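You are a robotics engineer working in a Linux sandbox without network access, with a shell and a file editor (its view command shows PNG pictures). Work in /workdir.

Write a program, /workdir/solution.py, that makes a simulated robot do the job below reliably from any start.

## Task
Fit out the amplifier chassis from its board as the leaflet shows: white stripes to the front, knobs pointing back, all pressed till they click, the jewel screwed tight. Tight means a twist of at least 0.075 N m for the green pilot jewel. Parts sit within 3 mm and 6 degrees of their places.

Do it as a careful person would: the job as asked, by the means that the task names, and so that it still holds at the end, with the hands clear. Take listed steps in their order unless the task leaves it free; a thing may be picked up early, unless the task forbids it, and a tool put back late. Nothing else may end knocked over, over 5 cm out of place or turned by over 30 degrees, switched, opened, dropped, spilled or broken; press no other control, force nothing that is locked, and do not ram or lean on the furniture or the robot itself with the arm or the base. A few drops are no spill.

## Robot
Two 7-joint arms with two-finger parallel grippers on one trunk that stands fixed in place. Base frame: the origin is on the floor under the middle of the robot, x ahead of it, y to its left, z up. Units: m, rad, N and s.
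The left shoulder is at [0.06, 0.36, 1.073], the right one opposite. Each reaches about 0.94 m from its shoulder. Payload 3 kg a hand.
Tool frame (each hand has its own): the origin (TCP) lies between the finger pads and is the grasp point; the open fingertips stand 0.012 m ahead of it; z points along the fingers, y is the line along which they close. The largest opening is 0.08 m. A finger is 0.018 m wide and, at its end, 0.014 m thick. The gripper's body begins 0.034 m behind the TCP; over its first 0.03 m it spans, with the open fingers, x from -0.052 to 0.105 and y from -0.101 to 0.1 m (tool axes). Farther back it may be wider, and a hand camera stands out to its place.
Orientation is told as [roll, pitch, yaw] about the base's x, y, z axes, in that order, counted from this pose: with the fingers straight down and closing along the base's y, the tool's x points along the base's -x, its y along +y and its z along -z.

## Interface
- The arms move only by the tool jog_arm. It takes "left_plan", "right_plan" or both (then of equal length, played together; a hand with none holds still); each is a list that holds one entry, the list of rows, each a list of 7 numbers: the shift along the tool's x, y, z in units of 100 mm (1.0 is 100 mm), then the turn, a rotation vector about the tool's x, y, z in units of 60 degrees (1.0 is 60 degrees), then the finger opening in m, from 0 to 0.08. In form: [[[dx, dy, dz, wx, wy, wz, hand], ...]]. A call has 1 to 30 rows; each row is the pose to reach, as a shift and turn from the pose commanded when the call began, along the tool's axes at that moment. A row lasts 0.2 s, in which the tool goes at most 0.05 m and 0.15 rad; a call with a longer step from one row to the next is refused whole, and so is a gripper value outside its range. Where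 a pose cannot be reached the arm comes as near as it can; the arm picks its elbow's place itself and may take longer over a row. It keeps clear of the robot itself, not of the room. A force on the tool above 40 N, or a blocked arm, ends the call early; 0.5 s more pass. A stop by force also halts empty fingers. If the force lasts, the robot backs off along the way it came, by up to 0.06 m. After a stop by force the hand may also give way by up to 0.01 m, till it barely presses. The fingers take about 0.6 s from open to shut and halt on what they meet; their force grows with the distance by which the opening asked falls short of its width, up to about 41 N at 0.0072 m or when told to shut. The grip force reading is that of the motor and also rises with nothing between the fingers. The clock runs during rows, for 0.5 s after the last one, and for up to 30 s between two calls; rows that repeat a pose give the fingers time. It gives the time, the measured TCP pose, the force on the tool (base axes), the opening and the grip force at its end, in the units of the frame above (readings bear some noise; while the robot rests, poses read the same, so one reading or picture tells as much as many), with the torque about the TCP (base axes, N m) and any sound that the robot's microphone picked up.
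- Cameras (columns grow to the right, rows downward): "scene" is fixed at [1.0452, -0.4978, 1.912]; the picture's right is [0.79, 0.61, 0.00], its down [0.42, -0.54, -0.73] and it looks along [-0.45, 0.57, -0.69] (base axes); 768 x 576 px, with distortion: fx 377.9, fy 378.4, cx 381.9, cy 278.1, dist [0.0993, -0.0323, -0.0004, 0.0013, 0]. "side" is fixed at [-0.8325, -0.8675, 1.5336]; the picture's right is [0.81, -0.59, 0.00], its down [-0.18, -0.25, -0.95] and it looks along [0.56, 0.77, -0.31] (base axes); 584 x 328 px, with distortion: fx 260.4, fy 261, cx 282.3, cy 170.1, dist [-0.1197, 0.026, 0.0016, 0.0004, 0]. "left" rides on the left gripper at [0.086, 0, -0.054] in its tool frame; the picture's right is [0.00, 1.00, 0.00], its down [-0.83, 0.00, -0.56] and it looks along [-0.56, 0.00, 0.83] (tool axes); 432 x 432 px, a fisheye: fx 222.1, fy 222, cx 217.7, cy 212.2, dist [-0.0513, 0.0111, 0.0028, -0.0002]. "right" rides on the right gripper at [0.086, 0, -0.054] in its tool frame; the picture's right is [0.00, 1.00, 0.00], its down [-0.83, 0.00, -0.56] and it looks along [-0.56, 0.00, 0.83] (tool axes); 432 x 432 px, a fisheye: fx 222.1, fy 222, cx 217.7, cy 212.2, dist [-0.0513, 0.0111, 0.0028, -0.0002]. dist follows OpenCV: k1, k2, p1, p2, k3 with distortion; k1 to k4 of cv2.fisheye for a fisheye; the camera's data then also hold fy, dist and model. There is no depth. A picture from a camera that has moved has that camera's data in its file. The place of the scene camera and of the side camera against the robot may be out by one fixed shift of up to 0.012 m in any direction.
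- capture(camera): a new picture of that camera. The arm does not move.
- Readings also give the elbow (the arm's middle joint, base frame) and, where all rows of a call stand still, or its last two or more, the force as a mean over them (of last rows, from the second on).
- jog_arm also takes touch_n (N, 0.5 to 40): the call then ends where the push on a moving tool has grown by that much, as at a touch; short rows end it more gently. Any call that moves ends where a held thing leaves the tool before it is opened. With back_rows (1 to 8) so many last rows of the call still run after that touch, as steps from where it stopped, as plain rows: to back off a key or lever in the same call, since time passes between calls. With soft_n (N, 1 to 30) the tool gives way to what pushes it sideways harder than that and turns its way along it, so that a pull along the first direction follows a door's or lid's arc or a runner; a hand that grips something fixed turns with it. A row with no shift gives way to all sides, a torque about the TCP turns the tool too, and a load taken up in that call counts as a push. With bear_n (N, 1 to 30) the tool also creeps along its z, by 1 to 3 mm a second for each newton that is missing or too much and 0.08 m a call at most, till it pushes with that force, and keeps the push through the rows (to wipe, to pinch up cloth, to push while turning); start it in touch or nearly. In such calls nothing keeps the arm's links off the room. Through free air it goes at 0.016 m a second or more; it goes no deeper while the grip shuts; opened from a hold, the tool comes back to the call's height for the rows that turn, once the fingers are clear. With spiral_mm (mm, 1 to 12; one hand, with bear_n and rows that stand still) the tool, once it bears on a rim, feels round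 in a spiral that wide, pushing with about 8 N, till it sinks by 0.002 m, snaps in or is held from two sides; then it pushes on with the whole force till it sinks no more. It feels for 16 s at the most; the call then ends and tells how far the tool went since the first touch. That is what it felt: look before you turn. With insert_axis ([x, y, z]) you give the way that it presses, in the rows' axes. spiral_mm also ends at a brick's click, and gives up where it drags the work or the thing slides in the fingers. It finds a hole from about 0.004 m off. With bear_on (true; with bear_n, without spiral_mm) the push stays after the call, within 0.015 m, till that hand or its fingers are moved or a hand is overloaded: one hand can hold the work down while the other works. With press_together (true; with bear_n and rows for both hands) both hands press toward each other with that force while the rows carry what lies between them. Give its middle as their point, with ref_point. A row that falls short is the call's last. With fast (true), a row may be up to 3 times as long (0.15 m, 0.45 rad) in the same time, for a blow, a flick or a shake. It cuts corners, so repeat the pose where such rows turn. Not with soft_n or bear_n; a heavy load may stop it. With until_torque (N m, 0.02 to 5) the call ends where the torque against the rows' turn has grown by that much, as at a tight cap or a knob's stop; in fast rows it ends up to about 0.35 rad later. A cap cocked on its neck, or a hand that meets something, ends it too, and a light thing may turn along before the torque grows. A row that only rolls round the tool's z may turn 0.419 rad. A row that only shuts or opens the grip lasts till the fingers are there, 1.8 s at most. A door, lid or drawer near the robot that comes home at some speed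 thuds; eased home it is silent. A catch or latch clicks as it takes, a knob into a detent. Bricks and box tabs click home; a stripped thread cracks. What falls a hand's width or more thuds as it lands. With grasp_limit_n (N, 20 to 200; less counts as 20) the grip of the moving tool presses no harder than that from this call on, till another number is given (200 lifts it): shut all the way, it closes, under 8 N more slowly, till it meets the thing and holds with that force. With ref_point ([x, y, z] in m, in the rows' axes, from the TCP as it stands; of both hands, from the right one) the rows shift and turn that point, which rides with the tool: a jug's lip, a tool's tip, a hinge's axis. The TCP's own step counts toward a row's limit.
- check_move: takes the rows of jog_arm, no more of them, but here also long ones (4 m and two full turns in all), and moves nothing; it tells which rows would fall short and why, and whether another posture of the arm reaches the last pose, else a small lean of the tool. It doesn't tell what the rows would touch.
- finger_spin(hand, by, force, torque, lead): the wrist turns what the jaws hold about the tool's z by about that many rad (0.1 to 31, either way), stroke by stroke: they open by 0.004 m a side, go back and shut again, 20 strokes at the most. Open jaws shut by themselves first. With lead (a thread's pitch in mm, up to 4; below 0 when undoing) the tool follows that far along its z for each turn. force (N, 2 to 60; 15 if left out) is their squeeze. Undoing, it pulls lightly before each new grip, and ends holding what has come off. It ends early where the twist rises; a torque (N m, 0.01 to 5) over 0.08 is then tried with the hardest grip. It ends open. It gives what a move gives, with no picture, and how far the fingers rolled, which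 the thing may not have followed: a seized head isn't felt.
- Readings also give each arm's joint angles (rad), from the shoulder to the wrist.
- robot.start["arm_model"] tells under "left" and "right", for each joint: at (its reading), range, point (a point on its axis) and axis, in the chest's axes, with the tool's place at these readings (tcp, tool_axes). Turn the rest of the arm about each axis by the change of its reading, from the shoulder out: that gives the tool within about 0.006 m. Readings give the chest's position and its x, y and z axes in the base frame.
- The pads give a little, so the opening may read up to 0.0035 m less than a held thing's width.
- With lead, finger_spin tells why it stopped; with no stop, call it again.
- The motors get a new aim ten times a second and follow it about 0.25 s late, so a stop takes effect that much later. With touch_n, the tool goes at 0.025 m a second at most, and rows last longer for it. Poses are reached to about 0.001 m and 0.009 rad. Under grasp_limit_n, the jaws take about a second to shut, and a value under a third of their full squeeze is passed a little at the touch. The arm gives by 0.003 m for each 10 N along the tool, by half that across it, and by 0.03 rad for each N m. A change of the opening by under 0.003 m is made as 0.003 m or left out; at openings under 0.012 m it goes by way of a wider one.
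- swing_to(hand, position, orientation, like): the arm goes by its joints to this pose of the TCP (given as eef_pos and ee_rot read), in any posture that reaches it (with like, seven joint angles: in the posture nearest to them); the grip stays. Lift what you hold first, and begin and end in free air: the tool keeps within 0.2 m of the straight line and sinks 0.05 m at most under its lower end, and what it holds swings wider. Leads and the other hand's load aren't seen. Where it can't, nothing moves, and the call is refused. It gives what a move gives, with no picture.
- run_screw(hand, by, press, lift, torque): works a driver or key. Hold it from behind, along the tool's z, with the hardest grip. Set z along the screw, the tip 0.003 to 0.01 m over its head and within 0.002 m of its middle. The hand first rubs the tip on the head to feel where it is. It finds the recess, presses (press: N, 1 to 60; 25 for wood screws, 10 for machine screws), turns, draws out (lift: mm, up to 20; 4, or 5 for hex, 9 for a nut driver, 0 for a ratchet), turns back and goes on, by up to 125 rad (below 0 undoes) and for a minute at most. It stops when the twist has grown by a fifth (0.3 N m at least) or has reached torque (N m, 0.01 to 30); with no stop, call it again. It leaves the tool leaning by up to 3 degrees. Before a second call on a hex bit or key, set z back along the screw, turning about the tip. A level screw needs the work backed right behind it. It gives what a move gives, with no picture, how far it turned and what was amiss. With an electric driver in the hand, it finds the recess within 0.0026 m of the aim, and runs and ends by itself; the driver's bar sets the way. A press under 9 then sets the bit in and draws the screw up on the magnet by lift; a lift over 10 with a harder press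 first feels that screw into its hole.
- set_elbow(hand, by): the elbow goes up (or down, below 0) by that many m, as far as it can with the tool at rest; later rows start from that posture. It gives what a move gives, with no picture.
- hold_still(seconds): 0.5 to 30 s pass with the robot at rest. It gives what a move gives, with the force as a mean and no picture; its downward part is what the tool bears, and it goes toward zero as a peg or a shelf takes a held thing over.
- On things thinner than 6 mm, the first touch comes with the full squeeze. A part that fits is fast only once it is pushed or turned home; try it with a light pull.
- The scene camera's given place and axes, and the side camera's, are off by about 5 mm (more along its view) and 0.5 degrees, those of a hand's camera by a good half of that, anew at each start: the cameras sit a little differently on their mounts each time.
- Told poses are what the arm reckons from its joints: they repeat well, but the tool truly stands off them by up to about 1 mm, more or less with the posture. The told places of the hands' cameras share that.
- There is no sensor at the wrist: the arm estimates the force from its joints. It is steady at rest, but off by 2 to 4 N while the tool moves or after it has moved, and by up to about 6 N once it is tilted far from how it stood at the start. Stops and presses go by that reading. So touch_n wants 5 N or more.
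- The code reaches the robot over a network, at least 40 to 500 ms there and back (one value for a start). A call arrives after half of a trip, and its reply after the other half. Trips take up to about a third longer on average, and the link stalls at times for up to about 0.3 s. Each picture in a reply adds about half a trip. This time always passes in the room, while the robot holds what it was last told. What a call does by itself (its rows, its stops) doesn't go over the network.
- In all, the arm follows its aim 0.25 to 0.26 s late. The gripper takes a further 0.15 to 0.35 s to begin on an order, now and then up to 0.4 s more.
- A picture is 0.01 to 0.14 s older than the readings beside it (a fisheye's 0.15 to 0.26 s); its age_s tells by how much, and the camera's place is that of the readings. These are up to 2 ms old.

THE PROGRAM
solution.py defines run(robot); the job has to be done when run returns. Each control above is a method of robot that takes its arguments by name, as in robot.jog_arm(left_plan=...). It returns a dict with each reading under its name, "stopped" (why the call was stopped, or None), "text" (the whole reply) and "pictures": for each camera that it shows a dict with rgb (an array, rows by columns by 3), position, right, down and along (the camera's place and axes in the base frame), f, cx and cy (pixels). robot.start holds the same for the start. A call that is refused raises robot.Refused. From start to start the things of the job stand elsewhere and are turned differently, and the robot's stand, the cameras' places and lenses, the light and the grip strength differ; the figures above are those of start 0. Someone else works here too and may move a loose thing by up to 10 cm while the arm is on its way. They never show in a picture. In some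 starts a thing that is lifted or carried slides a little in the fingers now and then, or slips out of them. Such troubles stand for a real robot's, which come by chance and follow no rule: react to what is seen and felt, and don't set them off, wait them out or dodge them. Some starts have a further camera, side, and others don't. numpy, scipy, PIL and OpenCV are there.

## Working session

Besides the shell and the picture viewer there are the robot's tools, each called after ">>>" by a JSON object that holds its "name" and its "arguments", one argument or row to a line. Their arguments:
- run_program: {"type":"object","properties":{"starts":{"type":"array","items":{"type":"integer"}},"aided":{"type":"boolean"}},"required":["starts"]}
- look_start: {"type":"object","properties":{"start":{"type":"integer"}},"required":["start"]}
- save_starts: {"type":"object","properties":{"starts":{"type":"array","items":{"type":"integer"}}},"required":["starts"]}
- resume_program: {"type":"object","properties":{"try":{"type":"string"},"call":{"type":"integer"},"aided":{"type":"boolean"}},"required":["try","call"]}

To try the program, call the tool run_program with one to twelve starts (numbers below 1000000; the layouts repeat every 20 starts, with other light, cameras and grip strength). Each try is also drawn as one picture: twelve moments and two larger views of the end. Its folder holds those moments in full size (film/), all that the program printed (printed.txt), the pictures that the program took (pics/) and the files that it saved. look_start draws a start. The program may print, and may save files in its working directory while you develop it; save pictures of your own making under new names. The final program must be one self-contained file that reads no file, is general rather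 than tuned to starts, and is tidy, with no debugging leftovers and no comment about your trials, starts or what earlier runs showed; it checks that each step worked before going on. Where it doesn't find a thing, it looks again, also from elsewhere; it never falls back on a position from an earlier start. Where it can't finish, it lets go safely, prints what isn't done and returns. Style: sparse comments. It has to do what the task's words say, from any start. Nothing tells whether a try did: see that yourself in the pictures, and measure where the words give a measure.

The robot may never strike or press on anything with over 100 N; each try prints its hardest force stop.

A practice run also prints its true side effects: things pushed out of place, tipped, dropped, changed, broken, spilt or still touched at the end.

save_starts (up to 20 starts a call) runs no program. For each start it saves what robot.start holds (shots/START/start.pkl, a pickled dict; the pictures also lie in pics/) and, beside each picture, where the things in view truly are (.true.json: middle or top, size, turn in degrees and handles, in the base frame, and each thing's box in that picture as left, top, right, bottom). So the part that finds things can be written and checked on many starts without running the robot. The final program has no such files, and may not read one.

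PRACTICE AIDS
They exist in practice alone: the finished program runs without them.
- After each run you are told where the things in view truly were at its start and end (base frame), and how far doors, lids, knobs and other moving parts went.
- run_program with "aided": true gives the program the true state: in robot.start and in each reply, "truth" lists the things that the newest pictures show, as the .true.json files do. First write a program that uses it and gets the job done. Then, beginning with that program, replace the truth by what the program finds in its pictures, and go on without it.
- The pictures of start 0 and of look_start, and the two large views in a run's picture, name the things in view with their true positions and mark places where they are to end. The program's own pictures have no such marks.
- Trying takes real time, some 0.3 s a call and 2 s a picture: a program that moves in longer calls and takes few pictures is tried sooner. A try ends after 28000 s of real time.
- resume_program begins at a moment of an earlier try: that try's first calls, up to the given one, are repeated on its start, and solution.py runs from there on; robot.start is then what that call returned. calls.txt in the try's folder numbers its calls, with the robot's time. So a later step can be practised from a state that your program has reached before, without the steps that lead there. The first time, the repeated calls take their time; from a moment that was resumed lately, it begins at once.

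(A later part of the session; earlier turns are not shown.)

```bash
cd /workdir/dev; cat p2_arm.py p5_scene.py
```

```text
# ---------------------------------------------------------------- the arms

class Arm:
    def __init__(self, robot, side):
        self.robot, self.side = robot, side
        self.sign = 1 if side == 'left' else -1
        self.shoulder = np.array([0.06, 0.36 * self.sign, 1.073])
        self.camera = Camera()
        self.reply = robot.start
        self.opening = min(self.width, 0.08)
        self.clicked = False
        self.load = self.source = None
        self.pose = self.measured()

    @property
    def width(self):
        return self.reply[f'{self.side}_width']

    @property
    def twisted(self):
        return abs(self.reply[f'{self.side}_joint angles'][0]) > 1.5

    def holds(self, kind):
        return self.opening == 0 and 1.3 * kind.radius < self.width < 2.6 * kind.radius

    def measured(self):
        back, roll, yaw = Rotation.from_euler('xyz', self.reply[f'{self.side}_ee_rot']).as_euler('yxz')
        return pose_at(self.reply[f'{self.side}_eef_pos'], self.wound(yaw), -back, roll)

    def wound(self, yaw):
        """The same yaw within the wrist's range."""
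        middle = rad(-45) * self.sign
        return middle + wrap(yaw - middle)

    def reach(self, poses):
        """Metres left before the arm is stretched out; below 0 also where the wrist runs out of turn."""
        x, y, z = np.moveaxis(tool_axes(poses), -1, 0)
        arm = poses[..., :3] - 0.207 * z - self.shoulder
        along = (arm * z).sum(-1)
        across = arm - along[..., None] * z
        rough = poses[..., 3] - np.arctan2(arm[..., 1], arm[..., 0])
        twist = self.sign * (rough + wrap(np.arctan2(-(across * y).sum(-1), -(across * x).sum(-1)) - rough))
        free = (twist > rad(-195)) & (twist < rad(105)) & (along < 0.5)
        return np.where(free, 0.7194 - np.hypot(np.linalg.norm(across, axis=-1) - 0.088, along), -1)

    def reaches(self, poses):
        return np.minimum(self.reach(poses), self.reach(shifted(poses, 0.07 * UP))) > 0.008

    def shape(self):
        held = [outline(self.load.part.kind, self.load.seat, self.load.axis)] if self.load else []
        return np.vstack([hand(max(self.opening, self.width)), *held])

    def ask(self, control, **arguments):
        try:
            return getattr(self.robot, control)(**arguments)
        except self.robot.Refused as refusal:
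            raise Setback(f'{control} was refused: {refusal}') from None

    def command(self, control, **arguments):
        self.reply = self.ask(control, **arguments)
        self.clicked |= 'snap' in str(self.reply.get('heard'))
        if self.load and not self.holds(self.load.part.kind):
            self.pose = self.measured()
            part, self.load, (seat, _) = self.load.part, None, self.load.at(self.pose)
            part.seat = seat
            raise Setback(f'the {part.kind.name} slipped out of the fingers')

    def play(self, poses, **options):
        """Runs through the poses, one a row; False if that ended early."""
        for first in range(0, len(poses), 30):
            batch, axes = np.array(poses[first:first + 30]), tool_axes(self.pose)
            turns = Rotation.from_matrix(axes.T @ tool_axes(batch)).as_rotvec() / rad(60)
            rows = np.c_[(batch[:, :3] - self.pose[:3]) @ axes * 10, turns, np.full(len(batch), self.opening)]
            self.command('jog_arm', **{f'{self.side}_plan': [rows.tolist()]}, **options)
            stop = self.reply['stopped']
            if stop and "on the row's line" in stop:
                way = unit(batch[-1, :3] - self.pose[:3])
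                self.pose = shifted(self.pose, way * ((self.measured() - self.pose)[:3] @ way))
                return False
            if stop or 'bear_n' in options or 'out of reach' in self.reply['text']:
                self.pose = self.measured()
                return False
            self.pose = batch[-1]
        return True

    def move(self, *stations, step=0.035, rest=1, **options):
        """Straight lines through the stations; one that is repeated makes a pause."""
        poses = [self.pose]
        for station in stations:
            way = station - poses[-1]
            count = int(np.ceil(max(np.linalg.norm(way[:3]) / step, np.linalg.norm(way[3:]) / 0.125, 1)))
            poses += list(np.linspace(poses[-1], station, count + 1)[1:])
        return self.play(poses[1:] + poses[-1:] * rest, **options)

    def shift(self, by, step=0.015, **options):
        return self.move(shifted(self.pose, by), step=step, **options)

    def settle(self):
        """In free air: takes out what is left between the pose asked for and the one measured."""
        goal = self.pose
        for _ in range(2):
            miss = self.measured() - goal
            if np.linalg.norm(miss[:3]) < 0.0008 and np.linalg.norm(miss[3:]) < 0.008:
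                break
            self.pose = self.measured()
            self.move(goal)

    def unwind(self):
        """In free air: back to the posture of the start, from which the shoulder's joints creep away."""
        self.command('swing_to', hand=self.side, position=self.reply[f'{self.side}_eef_pos'],
                     orientation=self.reply[f'{self.side}_ee_rot'], like=self.robot.start[f'{self.side}_joint angles'])
        self.pose = self.measured()

    def jaws(self, opening):
        self.opening = opening
        self.play([self.pose])

    def lower(self, goal):
        """Down till something is met; a stop far short of the goal may be a mere graze."""
        for force in (6, 9):
            if self.move(goal, step=0.004, rest=0, touch_n=force) or self.pose[2] < goal[2] + 0.02:
                break

    def down(self):
        return (-UP @ tool_axes(self.pose)).tolist()

    def feel_round(self, force, width_mm):
        """Feels for a hole in a spiral; True if it found one."""
        self.play([self.pose] * 3, bear_n=force, spiral_mm=width_mm, insert_axis=self.down())
        return self.clicked or 'sank' in self.reply['text']

    def spin(self, angle, force, torque):
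        """Turns what stands between the fingers on its thread; True if the twist rose to that torque."""
        self.command('finger_spin', hand=self.side, by=angle, force=force, torque=torque, lead=THREAD_PITCH * 1000)
        self.pose = self.measured()
        return 'rose' in self.reply['text']

    def look(self):
        picture = self.ask('capture', camera=self.side)['pictures'][self.side]
        return View(picture, self.camera).without(placed(self.measured(), box) for box in in_the_way(self.width))


# ---------------------------------------------------------------- what stands where

CELL = 0.0015
MAP = plan_grid(0.33, 0.75, CELL)
MARGINS = (0.0015, 0.003, 0.006, 0.009, 0.012)
SURE, LIKELY, GONE = 0.74, 0.56, 0.5        # bounds on a part's likeness


def levels(points):
    """Heights of deck, board or bench under points of the chassis frame."""
    return np.select([inside(points, (0, 0), DECK), inside(np.abs(points), *CORNER_BLOCKS), inside(points, *BOARD)],
                     [0, BOARD_LEVEL + 0.009, BOARD_LEVEL], BENCH_LEVEL)


def cells(points):
    return np.clip(np.rint((points[..., :2] - MAP[0, 0, :2]) / CELL), 0, np.subtract(MAP.shape[:2], 1)).astype(int)


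class Relief:
    """A height map of things to keep clear of."""

    def __init__(self, chassis, heights, balks):
        self.chassis, self.grown, self.balks = chassis, {0: np.float32(heights)}, balks

    def gaps(self, points, margin):
        """How far the points are over all that lies within the margin of them."""
        if margin not in self.grown:
            disc = cv2.getStructuringElement(cv2.MORPH_ELLIPSE, (2 * round(margin / CELL) + 1,) * 2)
            self.grown[margin] = cv2.dilate(self.grown[0], disc)
        points = self.chassis.local(points)
        return points[..., 2] - self.grown[margin][tuple(np.moveaxis(cells(points), -1, 0))]

    def room(self, poses, opening):
        """The widest margin that the hand keeps at each pose."""
        tips, room = np.vstack(fingers(opening)), np.zeros(len(poses))
        left = np.arange(len(poses))
        for margin in MARGINS:
            for shape, above in ((tips, 0.001), (PALM, margin)):
                if len(left):
                    left = left[self.gaps(placed(poses[left], shape), margin).min(-1) > above]
            room[left] = margin
        for balk in self.balks:
            room[(np.linalg.norm(poses[:, :3] - balk[:3], axis=1) < 0.06) & (np.abs(wrap(poses - balk)[:, 3:]) < rad(17)).all(1)] = 0
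        return room

    def rise(self, poses, shape):
        """How far each pose has to go up for the shape to pass freely."""
        return np.maximum(0.014 - self.gaps(placed(poses, shape), 0.006).min(-1), 0)

    def route(self, arm, goal, shape):
        """Stations to the goal: up, across and down, bowed toward the robot where that is lower or easier to reach."""
        way, best = goal - arm.pose, None
        count = int(max(np.linalg.norm(way[:3]) / 0.028, np.linalg.norm(way[3:]) / 0.12)) + 1
        shares = np.linspace(0, 1, 3 * count + 1)
        paces = [shares, shares ** 3, 1 - (1 - shares) ** 3][:3 if abs(way[4]) > rad(30) else 1]
        for bow, pace in product((0, 0.03, 0.06, 0.1), paces):
            line = arm.pose + np.outer(shares, way)
            line[:, 4] = arm.pose[4] + pace * way[4]
            line[:, 0] -= np.minimum(bow * np.abs(np.sin(np.pi * shares)) ** 0.7, self.chassis.local(line[:, :3])[:, 0].clip(-0.08) + 0.08)
            rise = self.rise(line, shape)
            floor = (line[:, 2] + rise)[rise > 0].max(initial=line[:, 2].min())
            line[:, 2] = np.maximum(line[:, 2], floor)
            cost = floor + 0.4 * bow + 10 * max(0, 0.012 - arm.reach(line[1:]).min()) + (0.008 - arm.reach(line)).clip(0).mean()
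            if best is None or cost < best[0]:
                best = cost, line[::3]
        first, *line = best[1]
        return ([first, first] if first[2] > arm.pose[2] else []) + line + ([line[-1], goal] if line[-1][2] > goal[2] + 1e-6 else [])


class Scene:
    def __init__(self, chassis):
        self.chassis, self.leaflet = chassis, None
        self.parts = [Part(kind) for kind, _, _ in STEPS]
        self.cups = []        # tops of the valves' cups and of the shields' pegs
        self.marks = []
        self.bare = []        # views of the place with the parts masked out
        self.balks = []       # poses that a hand failed to get to

    def strayed(self):
        return [part for part in self.parts if not part.known and part.seat is not None]

    def loose(self, kind):
        parts = [part for part in self.parts if part.kind is kind and part.known and not part.fitted]
        return sorted(parts, key=lambda part: apart(part.seat, self.chassis.origin))

    def follow(self, view):
        """The board can slide on the bench, with all that is on it."""
        slid = drift(view, self.chassis, self.marks)
        if slid is not None:
            old, new = self.chassis, Frame(self.chassis.origin + [*slid[:2] / 2, 0], self.chassis.yaw + slid[2] / 3)
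            for part in self.parts:
                if part.known:
                    part.seat = new.world(old.local(part.seat))
            self.chassis = new

    def relief(self, *without, clutter=True):
        heights = levels(MAP)
        for centre, half, top in TRANSFORMERS:
            heights[inside(MAP, centre, half)] = top
        if clutter:
            behind = MAP[..., 0] - BOARD[0][0] - BOARD[1][0]
            heights[behind > 0.055] = BENCH_LEVEL + 0.09
            heights[(behind > 0.13) | ((behind > 0.055) & (np.abs(MAP[..., 1]) > BOARD[1][1] + 0.04))] = BENCH_LEVEL + 0.25
        if clutter and self.leaflet:
            depth, width, height = LEAFLET
            points = self.leaflet.local(self.chassis.world(MAP))
            panel = BENCH_LEVEL + height * np.minimum(points[..., 0] / depth + 0.52, 1)
            heights = np.where(inside(points, (0.02, 0), (depth / 2 + 0.022, width / 2)), np.maximum(heights, panel), heights)
        discs = ([(*p, OCTAL_TOP, 0.017) for p in OCTALS] + [(*p, NOVAL_TOP, 0.0125) for p in NOVALS]
                 + [(*p, 0.014, 0.004) for p in SHAFTS] + [(*PILOT, 0.010, 0.007)] + [(*cup, cup[2] - BOARD_LEVEL + 0.002) for cup in self.cups])
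        for part in self.parts:
            if part.known and part not in without:
                kind, lean = part.kind, np.hypot(*part.axis[:2])
                ends = np.linspace(lean * kind.radius / 2 - kind.pins, kind.height - lean * kind.radius / 2, 20)
                discs += [(*p, kind.radius) for p in self.chassis.local(part.seat + np.outer(ends, part.axis) + lean * kind.radius * UP)]
        tops = np.full(heights.shape, -1, np.float32)
        for *centre, top, radius in sorted(discs, key=lambda disc: disc[2]):
            cv2.circle(tops, cells(np.array(centre))[::-1].tolist(), round(radius / CELL), top, -1)
        return Relief(self.chassis, np.maximum(heights, tops), self.balks)

    def rests(self, part, lying=False):
        """Free places where the part can stand or lie."""
        kind = part.kind
        if kind.cup and not lying:
            spots = [cup for cup in self.cups if abs(cup[2] - BOARD_LEVEL - kind.cup) < 0.0005]
        else:
            spots = ([(PILOT[0], y, 0) for y in (-0.005, 0.025, 0.055)]
                     + [(x, side * y, BOARD_LEVEL) for x in (-0.085, -0.05) for y in (0.26, 0.32) for side in (1, -1)])
        spots = self.chassis.world(np.reshape(spots, (-1, 3)))
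        return spots[self.relief(part).gaps(spots, kind.radius + 0.006) > -0.003]

    def standing(self, kind, spots):
        """Upright poses at those spots, and in the places meant for that kind."""
        places = [(*place, height + kind.travel / 2) for other, place, height in STEPS
                  if other is kind and within(spots, place, 0.004).any()]
        seats = self.chassis.world(np.vstack([spots + np.outer(levels(spots) + kind.cup, UP), *places]))
        return seats, np.tile(UP, (len(seats), 1))

    def lying(self, kind, spots):
        """Poses on its side, resting on whatever is highest to either side of its middle."""
        angles = rad(np.arange(0, 360, 15))
        middles = np.repeat(self.chassis.world(spots) * [1, 1, 0], len(angles), 0)
        ways = np.tile(ring(UP, angles), (len(spots), 1))
        offsets = np.linspace(-0.45, 0.45, 6) * kind.height
        relief = self.relief(*(part for part in self.parts if part.known and part.upright), clutter=False)
        ground = -relief.gaps(middles[:, None] + offsets[:, None] * ways[:, None], 0.003)
        a, b = np.array(list(product(range(3), range(3, 6)))).T
        slopes = (ground[:, b] - ground[:, a]) / (offsets[b] - offsets[a])
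        heights = ground[:, a] - slopes * offsets[a]
        highest = np.arange(len(ground)), heights.argmax(1)
        axes = unit(ways + np.outer(slopes[highest], UP))
        return middles + np.outer(heights[highest] + kind.radius, UP) - axes * kind.height / 2, axes

    def masked(self, views, *but):
        bodies = [outline(p.kind, p.seat, p.axis) for p in self.parts if p.known and p not in but]
        return [view.without(bodies) for view in views]

    def read_mark(self, part, views):
        if part.kind.keyed and part.upright:
            part.readings += [read_turn(part.kind, view, part.seat, UP) for view in views]

    def check(self, views):
        """Loose parts that the views should show and do not are no longer known."""
        for part in self.parts:
            if part.known and not part.fitted:
                pose = part.seat[None], part.axis[None]
                clear = [v for v, m in zip(views, self.masked(views, part)) if evidence(part.kind, m, *pose)[2] > 0.7
                         and np.linalg.norm(v.eye - part.seat) < 0.26 and not self.screened(v, part)]
                if clear and refine(part.kind, clear, part.seat, part.axis, 0.0015 * np.eye(3), rounds=4, count=60, colour_weight=1)[0] < GONE:
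                    part.known = False

    def screened(self, view, part):
        ray = self.chassis.local(np.linspace(part.seat + 0.004 * UP, view.eye, 40))
        return (ray[:, 2] < levels(ray)).any() or any((inside(ray, c, h) & (ray[:, 2] < top)).any() for c, h, top in TRANSFORMERS)

    def candidates(self, kind, views, spots, count):
        """(score, seat, axis), best first. What looked like such a part while none was there counts for less."""
        found = []
        for spot, _ in hunt(kind, views, *self.standing(kind, spots), count + 2):
            score, seat, _ = refine(kind, views, spot, UP, 0.002 * np.eye(3)[:3 if self.bare else 2], colour_weight=1)
            found.append((score, np.r_[seat[:2], spot[2]] if abs(seat[2] - spot[2]) < 0.0025 else seat, UP))
        if self.bare:
            found += [locate(kind, views, *pose) for pose in hunt(kind, views, *self.lying(kind, spots), count + 6)]
        for k, (score, seat, axis) in enumerate(found if self.bare else ()):
            nearest = sorted(self.bare, key=lambda view: np.linalg.norm(view.eye - seat))[:4]
            found[k] = score - likeness(kind, nearest, seat[None], axis[None], 1)[0] / 2, seat, axis
        return sorted(found, key=lambda candidate: -candidate[0])

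    def search(self, views, centre, half, least=SURE):
        """Looks for the parts that are not known within a rectangle of the chassis frame; gives the doubtful finds."""
        spots = plan_grid(*half, 0.004).reshape(-1, 3) + [*centre, 0]
        spots, doubtful = spots[inside(spots, np.add(BOARD[0], (-0.02, 0)), np.add(BOARD[1], (0.07, 0.09)))], []
        for kind in (CAN, POWER, RECTIFIER, SHIELD, KNOB, JEWEL, PREAMP):
            missing = [part for part in self.parts if part.kind is kind and not part.known]
            if not (missing and len(spots)):
                continue
            for score, seat, axis in self.candidates(kind, self.masked(views), spots, len(missing)):
                middle = seat + axis * kind.height / 2
                if not missing or any(apart(part.middle, middle) < 0.9 * (kind.radius + part.kind.radius) for part in self.parts
                                      if part.known and not (part.fitted and (kind, part.kind) == (SHIELD, PREAMP))):
                    continue
                if score > least:
                    missing[-1].put(seat, axis, views)
                    self.read_mark(missing.pop(), views)
                elif score > LIKELY:
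                    doubtful.append((score, self.chassis.local(middle)[:2]))
        return doubtful
```

```bash
cd /workdir/dev; cat p3_camera.py p4_parts.py
```

```text
# ---------------------------------------------------------------- pictures

@dataclass
class Camera:
    mount: np.ndarray = field(default_factory=lambda: np.zeros(6))     # off its told place: shift and turn
    grey: np.ndarray = field(default_factory=lambda: np.zeros(3))      # how it shows the deck


class View:
    """A picture of a hand's fisheye camera."""

    def __init__(self, picture, camera):
        self.rgb = picture['rgb'].astype(np.float32)
        self.camera = camera
        self.told = np.array(picture['position'], float)
        self.told_axes = Rotation.from_matrix([picture['right'], picture['down'], picture['along']]).as_matrix()
        self.focal = np.array([picture['f'], picture.get('fy', picture['f'])])
        self.middle = np.array([picture['cx'], picture['cy']])
        self.lens = [*picture['dist'][3::-1], 1]
        rows, columns = np.indices(self.rgb.shape[:2])
        self.valid = np.float32(np.hypot(columns - self.middle[0], rows - self.middle[1]) < 1.03 * self.focal[0])

    def without(self, bodies):
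        view = copy.copy(self)
        view.valid = self.valid.copy()
        for points in bodies:
            cv2.fillConvexPoly(view.valid, cv2.convexHull(self.project(points).astype(np.int32)), 0)
        return view

    @property
    def eye(self):
        return self.told + self.camera.mount[:3] @ self.told_axes

    @property
    def axes(self):
        return Rotation.from_rotvec(self.camera.mount[3:]).as_matrix() @ self.told_axes

    def project(self, points):
        q = (points - self.eye) @ self.axes.T
        r = np.hypot(q[..., 0], q[..., 1]) + 1e-12
        t = np.minimum(np.arctan2(r, q[..., 2]), 1.6)
        return q[..., :2] * (t * np.polyval(self.lens, t * t) / r)[..., None] * self.focal + self.middle

    @cached_property
    def tones(self):
        r, g, b = cv2.split(np.log(cv2.GaussianBlur(self.rgb, (0, 0), 0.7) + 8))
        return np.dstack([r - g, b - g, (r + g + b) / 3])

    @cached_property
    def slopes(self):
        du, dv = (cv2.Sobel(self.tones * np.float32([1.5, 1.5, 1]), -1, *order, scale=1 / 8) for order in ((1, 0), (0, 1)))
        return np.dstack([(du * du).sum(-1), (du * dv).sum(-1), (dv * dv).sum(-1)])

    @cached_property
    def broad_slopes(self):
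        return cv2.GaussianBlur(self.slopes, (0, 0), 2.0)

    @staticmethod
    def pick(pixels, *images):
        """Each image's values at the pixels; 0 outside it."""
        flat = pixels.astype(np.float32).reshape(-1, 2)
        grid = np.resize(flat, (len(flat) // 256 + 1, 256, 2))
        return [cv2.remap(image, grid, None, cv2.INTER_LINEAR).reshape(-1, *image.shape[2:])[:len(flat)]
                .reshape(*pixels.shape[:-1], *image.shape[2:]) for image in images]

    def sample(self, points, *images):
        return self.pick(self.project(points), *images)


# ---------------------------------------------------------------- finding the chassis

def deck_drawing(pitch):
    grid = plan_grid(DECK[0] + 0.008, DECK[1], pitch)
    cream, black = (160, 140, 100), (30, 28, 28)
    drawing = np.full(grid.shape, (110, 80, 45), np.float32)
    drawing[np.abs(grid[..., 0]) < DECK[0]] = 75, 78, 78
    drawing[(grid[..., 0] > -DECK[0]) & (grid[..., 0] < STRIP)] = cream
    for centre, half, _ in TRANSFORMERS:
        drawing[inside(grid, centre, half)] = black
    for places, radius, hole in ((OCTALS, 0.017, 0.005), (NOVALS, 0.0125, 0.006)):
        for place in places:
            drawing[within(grid, np.add(place, (0.004, 0)), radius)] = cream
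            drawing[within(grid, np.add(place, (0.006, 0)), hole)] = black
    return cv2.GaussianBlur(drawing, (0, 0), 0.8)


def spot_chassis(views, pitch=0.004):
    """(match, frame) of the likeliest deck in front of the robot."""
    drawing, grid = deck_drawing(pitch), plan_grid(0.34, 0.56, pitch)
    inner = grid[drawing.shape[0] // 2:, drawing.shape[1] // 2:]

    def best(heights, yaws):
        found = []
        for z in heights:
            for yaw in yaws:
                frame = Frame(np.array([0.68, 0.0, z]), yaw)
                match = sum(cv2.matchTemplate(v.sample(frame.world(grid), v.rgb)[0], drawing, cv2.TM_CCOEFF_NORMED)
                            for v in views) / len(views)
                at = np.unravel_index(match.argmax(), match.shape)
                found.append((match[at], Frame(frame.world(inner[at]), yaw)))
        return max(found, key=lambda f: f[0])

    _, rough = best(np.arange(0.76, 1.07, 0.03), rad(np.arange(-32, 33, 8)))
    return best(rough.origin[2] + np.arange(-0.02, 0.021, 0.005), rough.yaw + rad(np.arange(-4, 5, 2)))


MARK_PITCH = 0.0005


def detail(rgb):
    grey = np.log(rgb.mean(-1) + 25, dtype=np.float32)
    return cv2.GaussianBlur(grey, (0, 0), 1.0) - cv2.GaussianBlur(grey, (0, 0), 4.0)


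@cache
def socket_marks():
    """Landmarks as (place in the chassis frame, look from above)."""
    grid = plan_grid(0.022, 0.022, MARK_PITCH)
    octal = within(grid, (0, 0), 0.017) & ~within(grid, (0, 0), 0.0043) & ~within(grid, (-0.0052, 0), 0.0014)
    for angle in rad(np.arange(22.5, 360, 45)):
        octal &= ~within(grid, 0.0087 * yawed(angle)[:, 0], 0.0015)
    noval = within(grid, (0, 0), 0.0125) & ~within(grid, (0, 0), 0.0071)
    octal, noval = (detail(50.0 + 100 * face[..., None]) for face in (octal, noval))
    return ([(np.array([*p, OCTAL_TOP]), octal[19:-19, 19:-19]) for p in OCTALS]
            + [(np.array([*p, NOVAL_TOP]), noval[16:-16, 16:-16]) for p in NOVALS])


def printed_marks(views, chassis):
    """Landmarks learnt from the lettering, each from the nearest view."""
    marks = []
    for centre, half in LETTERING:
        place = np.array([*centre, 0])
        view = min(views, key=lambda v: np.linalg.norm(v.eye - chassis.world(place)))
        grid = plan_grid(*np.add(half, 12 * MARK_PITCH), MARK_PITCH)
        marks.append((place, detail(view.sample(chassis.world(grid + place), view.rgb)[0])[12:-12, 12:-12]))
    return marks


def sightings(view, chassis, marks, slack):
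    """(view, place, pixel) of the landmarks that show within slack of where they are expected."""
    found = []
    for place, look in marks:
        half = (np.array(look.shape) // 2) * MARK_PITCH
        grid = plan_grid(*(half + slack), MARK_PITCH)
        rgb, valid = view.sample(chassis.world(grid + place), view.rgb, view.valid)
        if unit(view.eye - chassis.world(place))[2] < 0.55:
            continue
        match = cv2.matchTemplate(detail(rgb), look, cv2.TM_CCOEFF_NORMED)
        i, j = np.unravel_index(match.argmax(), match.shape)
        if match[i, j] < 0.55 or not (0 < i < len(match) - 1 and 0 < j < len(match) - 1):
            continue
        if valid[i:i + look.shape[0], j:j + look.shape[1]].min() < 1:
            continue
        peak = [k + (c - a) / (2 * (2 * b - a - c)) for k, (a, b, c) in ((i, match[i - 1:i + 2, j]), (j, match[i, j - 1:j + 2]))]
        offset = (np.array(peak) - len(match) // 2) * MARK_PITCH
        found.append((view, place, view.project(chassis.world(place + [*offset, 0]))))
    return found


def adjust(chassis, seen, mounts, level=None):
    """Fits the chassis and the camera mounts to the sightings; gives the frame and the misses in pixels."""
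    def misses(x):
        for mount, values in zip(mounts, x[4:].reshape(-1, 6)):
            mount[:] = values
        frame = Frame(x[:3], x[3])
        return np.array([view.project(frame.world(place)) - pixel for view, place, pixel in seen])

    def residuals(x):
        off_level = 0 if level is None else (x[2] - level) / 0.0001
        return np.r_[misses(x).ravel(), off_level, (x[4:].reshape(-1, 6) / np.repeat([0.004, 0.007], 3)).ravel()]

    x = least_squares(residuals, np.r_[chassis.origin, chassis.yaw, np.ravel(mounts)], loss='soft_l1', x_scale=0.002).x
    return Frame(x[:3], x[3]), np.linalg.norm(misses(x), axis=1)


def drift(view, chassis, marks):
    """How far the chassis has slid, as (x, y, yaw); None if too little of it shows."""
    seen = sightings(view, chassis, marks, 0.005)
    if len(seen) < 3:
        return None
    places, pixels = (np.array(column) for column in list(zip(*seen))[1:])

    def residuals(x):
        frame = Frame(chassis.origin + [*x[:2], 0], chassis.yaw + x[2])
        return np.r_[(view.project(frame.world(places)) - pixels).ravel() / 0.6, x[2] / 0.002]

    fit = least_squares(residuals, np.zeros(3), loss='cauchy', x_scale=0.001)
    return fit.x if (np.abs(fit.fun[:-1].reshape(-1, 2)).max(1) < 2).sum() >= 3 else None


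def balance(views, chassis):
    """Takes each camera's grey from the cream strip."""
    strip = chassis.world(plan_grid(0.01, DECK[1] - 0.02, 0.003) + [PILOT[0], 0, 0]).reshape(-1, 3)
    for view in views:
        samples = [tones[valid > 0.99] for tones, valid in
                   (v.sample(strip, v.tones, v.valid) for v in views if v.camera is view.camera)]
        view.camera.grey = np.median(np.vstack(samples), 0) - (0.11, -0.19, 0.57)


# ---------------------------------------------------------------- finding the parts

# Colours against the deck's grey: log red/green, log blue/green, log brightness; then their spreads.
COLOURS = {
    'glass': ((0.03, -0.01, 0.20), (0.08, 0.08, 0.50)),
    'chrome': ((0.06, -0.04, 0.15), (0.08, 0.10, 0.70)),
    'steel': ((0.08, -0.08, 0.45), (0.07, 0.11, 0.50)),
    'black': ((0.10, -0.10, -1.2), (0.25, 0.30, 0.50)),
    'hollow': ((0.25, -0.35, -0.9), (0.30, 0.40, 0.55)),
    'brown': ((0.44, -0.40, -0.4), (0.12, 0.20, 0.60)),
    'oxblood': ((0.58, -0.22, -0.6), (0.20, 0.25, 0.60)),
    'blue': ((-0.12, 0.48, -0.2), (0.20, 0.25, 0.70)),
    'green': ((-0.80, -0.62, -0.2), (0.35, 0.30, 0.70)),
    'mirror': ((0.17, -0.25, 0.1), (0.20, 0.25, 0.90))}


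def dome(radius, foot, top, colour):
    return [(radius * np.cos(a), foot + (top - foot) * np.sin(a), colour) for a in rad(np.arange(15, 91, 15))]


# Outlines from the middle of the seat to the top, in mm: radius, height, colour on the way there.
PROFILES = {
    JEWEL: [(5, 0, 'hollow'), (10.5, 0, 'mirror'), (10.5, 9.5, 'mirror'), (8, 10, 'mirror')] + dome(8, 10, 17.4, 'green'),
    KNOB: [(10.8, 0, 'oxblood'), (10.5, 17.7, 'oxblood'), (0, 17.7, 'oxblood')],
    POWER: [(16, 0, 'black'), (16, 20, 'black'), (16, 69, 'glass'), (16, 73, 'chrome')] + dome(16, 73, 89, 'chrome'),
    RECTIFIER: [(16, 0, 'hollow'), (16, 22, 'brown'), (15, 22, 'brown'), (15, 56, 'glass')] + dome(15, 56, 68.4, 'chrome'),
    CAN: [(17, 0, 'black'), (17, 5, 'black'), (17, 62, 'blue'), (14.6, 63, 'blue'), (0, 63, 'steel')],
    PREAMP: [(10.5, 0, 'glass'), (10.5, 36, 'glass'), (10.5, 38.5, 'chrome')] + dome(10.5, 38.5, 45, 'chrome'),
    SHIELD: [(12.5, 0, 'hollow'), (13.8, 0, 'steel'), (13.6, 62, 'steel'), (7, 62, 'steel'), (0, 62, 'hollow')]}


@cache
def skin(kind):
    """Sample points of a kind: on its flanks, round its rims and on its faces."""
    flanks, rims, faces = [], [], []
    a, before, was = np.zeros(2), None, None
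    for *b, colour in PROFILES[kind]:
        b = np.array(b) / 1000
        length = np.linalg.norm(b - a)
        normal = unit(b - a)[::-1] * [1, -1]
        if before is not None and (colour != was or normal @ before < 0.9):
            rims += [(*a, angle, *before, *normal) for angle in np.arange(0, 6.28, 0.006 / max(a[0], 0.006))]
        count = int(np.ceil(length / 0.005))
        for t in (np.arange(count) + 0.5) / count:
            r, h = a + t * (b - a)
            flanks += [(r, h, side, *normal, length / count) for side in (-1, 1) if normal[0] > 0.1]
            faces += [(r, h, angle, *normal, r * length / count, *np.ravel(COLOURS[colour]))
                      for angle in rad(np.arange(0, 360, 45) + 22.5 * (len(faces) % 16 > 0))]
        a, before, was = b, normal, colour
    return [np.array(rows).T for rows in (flanks, rims, faces)]


def evidence(kind, view, seats, axes, rough=False):
    """For each pose: how well the edges and the colours agree, and the share of the part that is in the picture."""
    flanks, rims, faces = (rows[:, ::3 if rough else 1] for rows in skin(kind))
    slopes = view.broad_slopes if rough else view.slopes
    seats, axes = seats[:, None], axes[:, None]
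    to_eye = view.eye - seats
    up = (to_eye * axes).sum(-1)
    front = unit(to_eye - up[..., None] * axes)
    out, side = (to_eye * front).sum(-1), np.cross(axes, front)

    def place(r, h, angle):
        radial = np.cos(angle)[..., None] * front + np.sin(angle)[..., None] * side
        return seats + r[:, None] * radial + h[:, None] * axes, radial

    def facing(r, h, angle, normal):
        return normal[0] * (out * np.cos(angle) - r) + normal[1] * (up - h)

    r, h, sign, *normal, length = flanks
    cosine = (r - normal[1] * (up - h) / normal[0]) / (out + 1e-9)
    flank, radial = place(r, h, sign * np.arccos(np.clip(cosine, -1, 1)))
    flank_way = np.cross(normal[0][:, None] * radial + normal[1][:, None] * axes, unit(view.eye - flank))
    r, h, angle = rims[:3]
    rim, radial = place(r, h, angle)
    shows = np.maximum(facing(r, h, angle, rims[3:5]), facing(r, h, angle, rims[5:7])) > 0
    points, ways = np.concatenate([flank, rim], 1), np.concatenate([flank_way, np.cross(axes, radial)], 1)
    weight = np.concatenate([(np.abs(cosine) < 1) * length, shows * 0.004], 1)
    pixels = view.project(points)
    tu, tv = np.moveaxis(unit(view.project(points + 0.001 * ways) - pixels), -1, 0)
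    (uu, uv, vv), valid = (np.moveaxis(x, -1, 0) for x in view.pick(pixels, slopes, view.valid[..., None]))
    across = np.sqrt(np.maximum(tv * tv * uu - 2 * tu * tv * uv + tu * tu * vv, 0))
    along = np.sqrt(np.maximum(uu + vv - across ** 2, 0))
    seen = weight * valid[0]
    edges = (seen * (across - along) / (across + along + 0.08)).sum(1) / (seen.sum(1) + 1e-9)

    r, h, angle, *normal, area = faces[:6]
    tones, valid = view.sample(place(r, h, angle)[0], view.tones, view.valid)
    area = area * np.maximum(facing(r, h, angle, normal), 0) * valid
    alike = np.exp(-0.5 * (((tones - view.camera.grey - faces[6:9].T) / faces[9:].T) ** 2).sum(-1))
    patches = faces[6][:, None] == np.unique(faces[6])
    sizes = np.sqrt(area @ patches) + 1e-9
    return edges, ((area * alike) @ patches / sizes).sum(1) / sizes.sum(1), seen.sum(1) / (weight.sum(1) + 1e-9)


def likeness(kind, views, seats, axes, colour_weight=0.5, rough=False):
    total = shown = 0
    for view in views:
        edges, colours, share = evidence(kind, view, seats, axes, rough)
        total, shown = total + share * (edges + colour_weight * colours), shown + share
    return total / np.maximum(shown, 0.6 * min(len(views), 2))


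def refine(kind, views, seat, axis, shifts, leans=(), pivot=0.0, rounds=7, count=120, colour_weight=0.3):
    """(likeness, seat, axis) of the best pose within about those shifts and leans of the given one."""
    moves = np.array([[*s, 0, 0, 0] for s in shifts] + [[0, 0, 0, *lean] for lean in leans])
    rng = np.random.default_rng(0)
    mean, spread = np.zeros(len(moves)), np.eye(len(moves))
    for _ in range(rounds):
        tries = np.vstack([mean, rng.multivariate_normal(mean, spread, count)])
        axes = unit(axis + tries @ moves[:, 3:])
        seats = seat + tries @ moves[:, :3] + pivot * (axis - axes)
        scores = likeness(kind, views, seats, axes, colour_weight)
        top = tries[np.argsort(0.003 * (tries ** 2).sum(1) - scores)[:count // 10]]
        mean, spread = top.mean(0), np.cov(top.T).reshape(spread.shape) + 0.1 * spread
    return scores[0], seats[0], axes[0]


def hunt(kind, views, seats, axes, count):
    """The best few of many poses, by a rough look, as (seat, axis)."""
    scores = np.concatenate([likeness(kind, views, seats[k:k + 1500], axes[k:k + 1500], 1.0, True)
                             for k in range(0, len(seats), 1500)])
    middles, found = seats + axes * kind.height / 2, []
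    for _ in range(count):
        k = scores.argmax()
        found.append((seats[k], axes[k]))
        scores[(np.linalg.norm(middles - middles[k], axis=1) < 0.015) & (axes @ axes[k] > 0.85)] = -1
    return found


def locate(kind, views, seat, axis):
    """(likeness, seat, axis) of a part that lies about there, one way round or the other."""
    return max((refine(kind, views, end, way, 0.002 * np.eye(3), 0.08 * ring(way, rad([0, 90])), kind.height / 2, colour_weight=1)
                for end, way in ((seat, axis), (seat + kind.height * axis, -axis))), key=lambda found: found[0])


def in_hand(view, pose, load):
    """The load as the picture shows it: a held part slides along its axis, and a tall one swings between the pads."""
    kind, axes = load.part.kind, tool_axes(pose)

    def moved(slides, swings):
        turns = Rotation.from_rotvec(np.multiply.outer(swings, [0, 1, 0]))
        return turns.apply(load.seat + np.multiply.outer(slides, load.axis)), turns.apply(load.axis)

    slides, swings, *play = lattice(np.arange(-20, 15) / 1000, [0.0] if kind.squat else rad(np.arange(-20, 21, 2)),
                                    [-0.001, 0, 0.001], [-0.0004, 0.0004], [0.0]).reshape(-1, 5).T
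    seats, ways = moved(slides, swings)
    scores = likeness(kind, [view], pose[:3] + (seats + np.transpose(play)) @ axes.T, ways @ axes.T, 0.3)
    slides, swings = slides * (np.abs(slides) > 0.0025), swings * (np.abs(swings) > rad(5))
    k = (scores - (slides != 0) * (10 * np.abs(slides) - 0.01) - 0.03 * (swings != 0)).argmax()
    return Load(load.part, *moved(slides[k], swings[k])) if scores[k] > 0.35 else load


def pointer(view, seat, axis):
    """(turn, weight) of a knob's yellow pointer."""
    top = seat + (KNOB.height + 0.0003) * axis
    outward, sideways = np.linspace(0.002, 0.0085, 14), np.linspace(-0.0024, 0.0024, 25)

    def yellow(points):
        tones, valid = view.sample(points, view.tones, view.valid)
        return (tones @ [-1.0, -1.0, 0.4]) * (valid.min() > 0.99)

    angles = rad(np.arange(0, 360, 4))
    rays = np.median(yellow(top + outward[:, None, None] * ring(axis, angles)), 0)
    turn = angles[rays.argmax()]
    if rays.max() - np.median(rays) < 0.5:
        return 0.0, 0.0
    for _ in range(3):
        along, across = ring(axis, turn + np.array([0, np.pi / 2]))
        band = yellow(top + outward[:, None, None] * along + sideways[:, None] * across)
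        band = np.maximum(band - (band.max(1, keepdims=True) + np.median(rays)) / 2, 1e-9)
        slope, offset = np.polyfit(outward, band @ sideways / band.sum(1), 1)
        turn, top = turn + slope, top + offset * across
    return wrap(turn), 0.01 * max(unit(view.eye - top) @ axis, 0) ** 2 / ((view.eye - top) ** 2).sum()


def stripe(kind, view, seat, axis):
    """(turn, weight) of a valve's or the can's white stripe."""
    angles = rad(np.arange(0, 360, 2))
    heights = np.linspace(0.012, 0.05, 12) if kind is CAN else np.linspace(0.004, 0.017, 8)
    radial = ring(axis, angles)
    points = seat + heights[:, None, None] * axis + (kind.radius + 0.0009) * radial
    tones, valid = view.sample(points, view.tones, view.valid)
    tones = tones - view.camera.grey
    white = np.median(tones[..., 2] - np.abs(tones[..., :2]).sum(-1), 0)
    to_eye = view.eye - points.mean(0)
    facing = (radial * unit(to_eye - np.outer(to_eye @ axis, axis))).sum(-1)
    flank = np.maximum(np.roll(white, 9), np.roll(white, -9))
    ridge = np.where((facing > 0.45) & (valid.mean(0) > 0.7), white - flank, 0)
    k = ridge.argmax()
    if ridge[k] < 0.5:
        return 0.0, 0.0
    near = np.arange(k - 9, k + 10)
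    bright = np.maximum(white.take(near, mode='wrap') - white[k] + 0.6 * ridge[k], 0)
    return wrap(rad(2 * np.average(near, weights=bright)) + np.pi), min(ridge[k], 1.2) * facing[k] ** 4 * 0.02 / (to_eye[k] ** 2).sum()


def read_turn(kind, view, seat, axis):
    """The mark is read against the outline in the same picture, so that the camera's own error drops out."""
    sideways = unit(np.cross(axis, view.eye - seat))
    if kind is KNOB:
        return pointer(view, refine(kind, [view], seat, axis, 0.0007 * np.eye(3)[:2], rounds=4, count=60)[1], axis)
    _, seat, axis = refine(kind, [view], seat, axis, [0.0007 * sideways], [0.008 * sideways], rounds=4, count=60)
    return stripe(kind, view, seat, axis)


def spot_leaflet(views, chassis):
    """(contrast, frame) of the white panel that leans beside the board."""
    depth, width, height = LEAFLET
    ups, acrosses = np.linspace(0.02, 0.9, 16), np.linspace(0.01, 0.3, 12)

    def border(sign, inset):
        up, across = np.r_[ups, 0 * acrosses + inset / height], np.r_[0 * ups + inset / width, acrosses]
        return np.c_[(up - 0.5) * depth, sign * (across - 0.5) * width, up * height]

    def contrast(view, middles, sign, yaw):
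        (inner, seen), (outer, _) = (view.sample(middles + border(sign, inset) @ yawed(yaw).T, view.tones, view.valid)
                                     for inset in (0.004, -0.004))
        return (np.clip((inner - outer) @ [-1.0, 1.0, 1.0], -1, 1) * seen).mean(1)

    found = []
    for sign in (1, -1):
        middles = chassis.world(plan_grid(0.14, 0.06, 0.003).reshape(-1, 1, 3) + [0, sign * (BOARD[1][1] + width / 2 + 0.04), BENCH_LEVEL])
        near = [v for v in views if sign * chassis.local(v.eye)[1] > 0.1]
        for yaw in chassis.yaw + rad(np.arange(-12, 13, 1.5)):
            scores = sum(contrast(view, middles, sign, yaw) for view in near) / len(near)
            found.append((scores.max(), Frame(middles[scores.argmax(), 0], yaw)))
    return max(found, key=lambda f: f[0])
```

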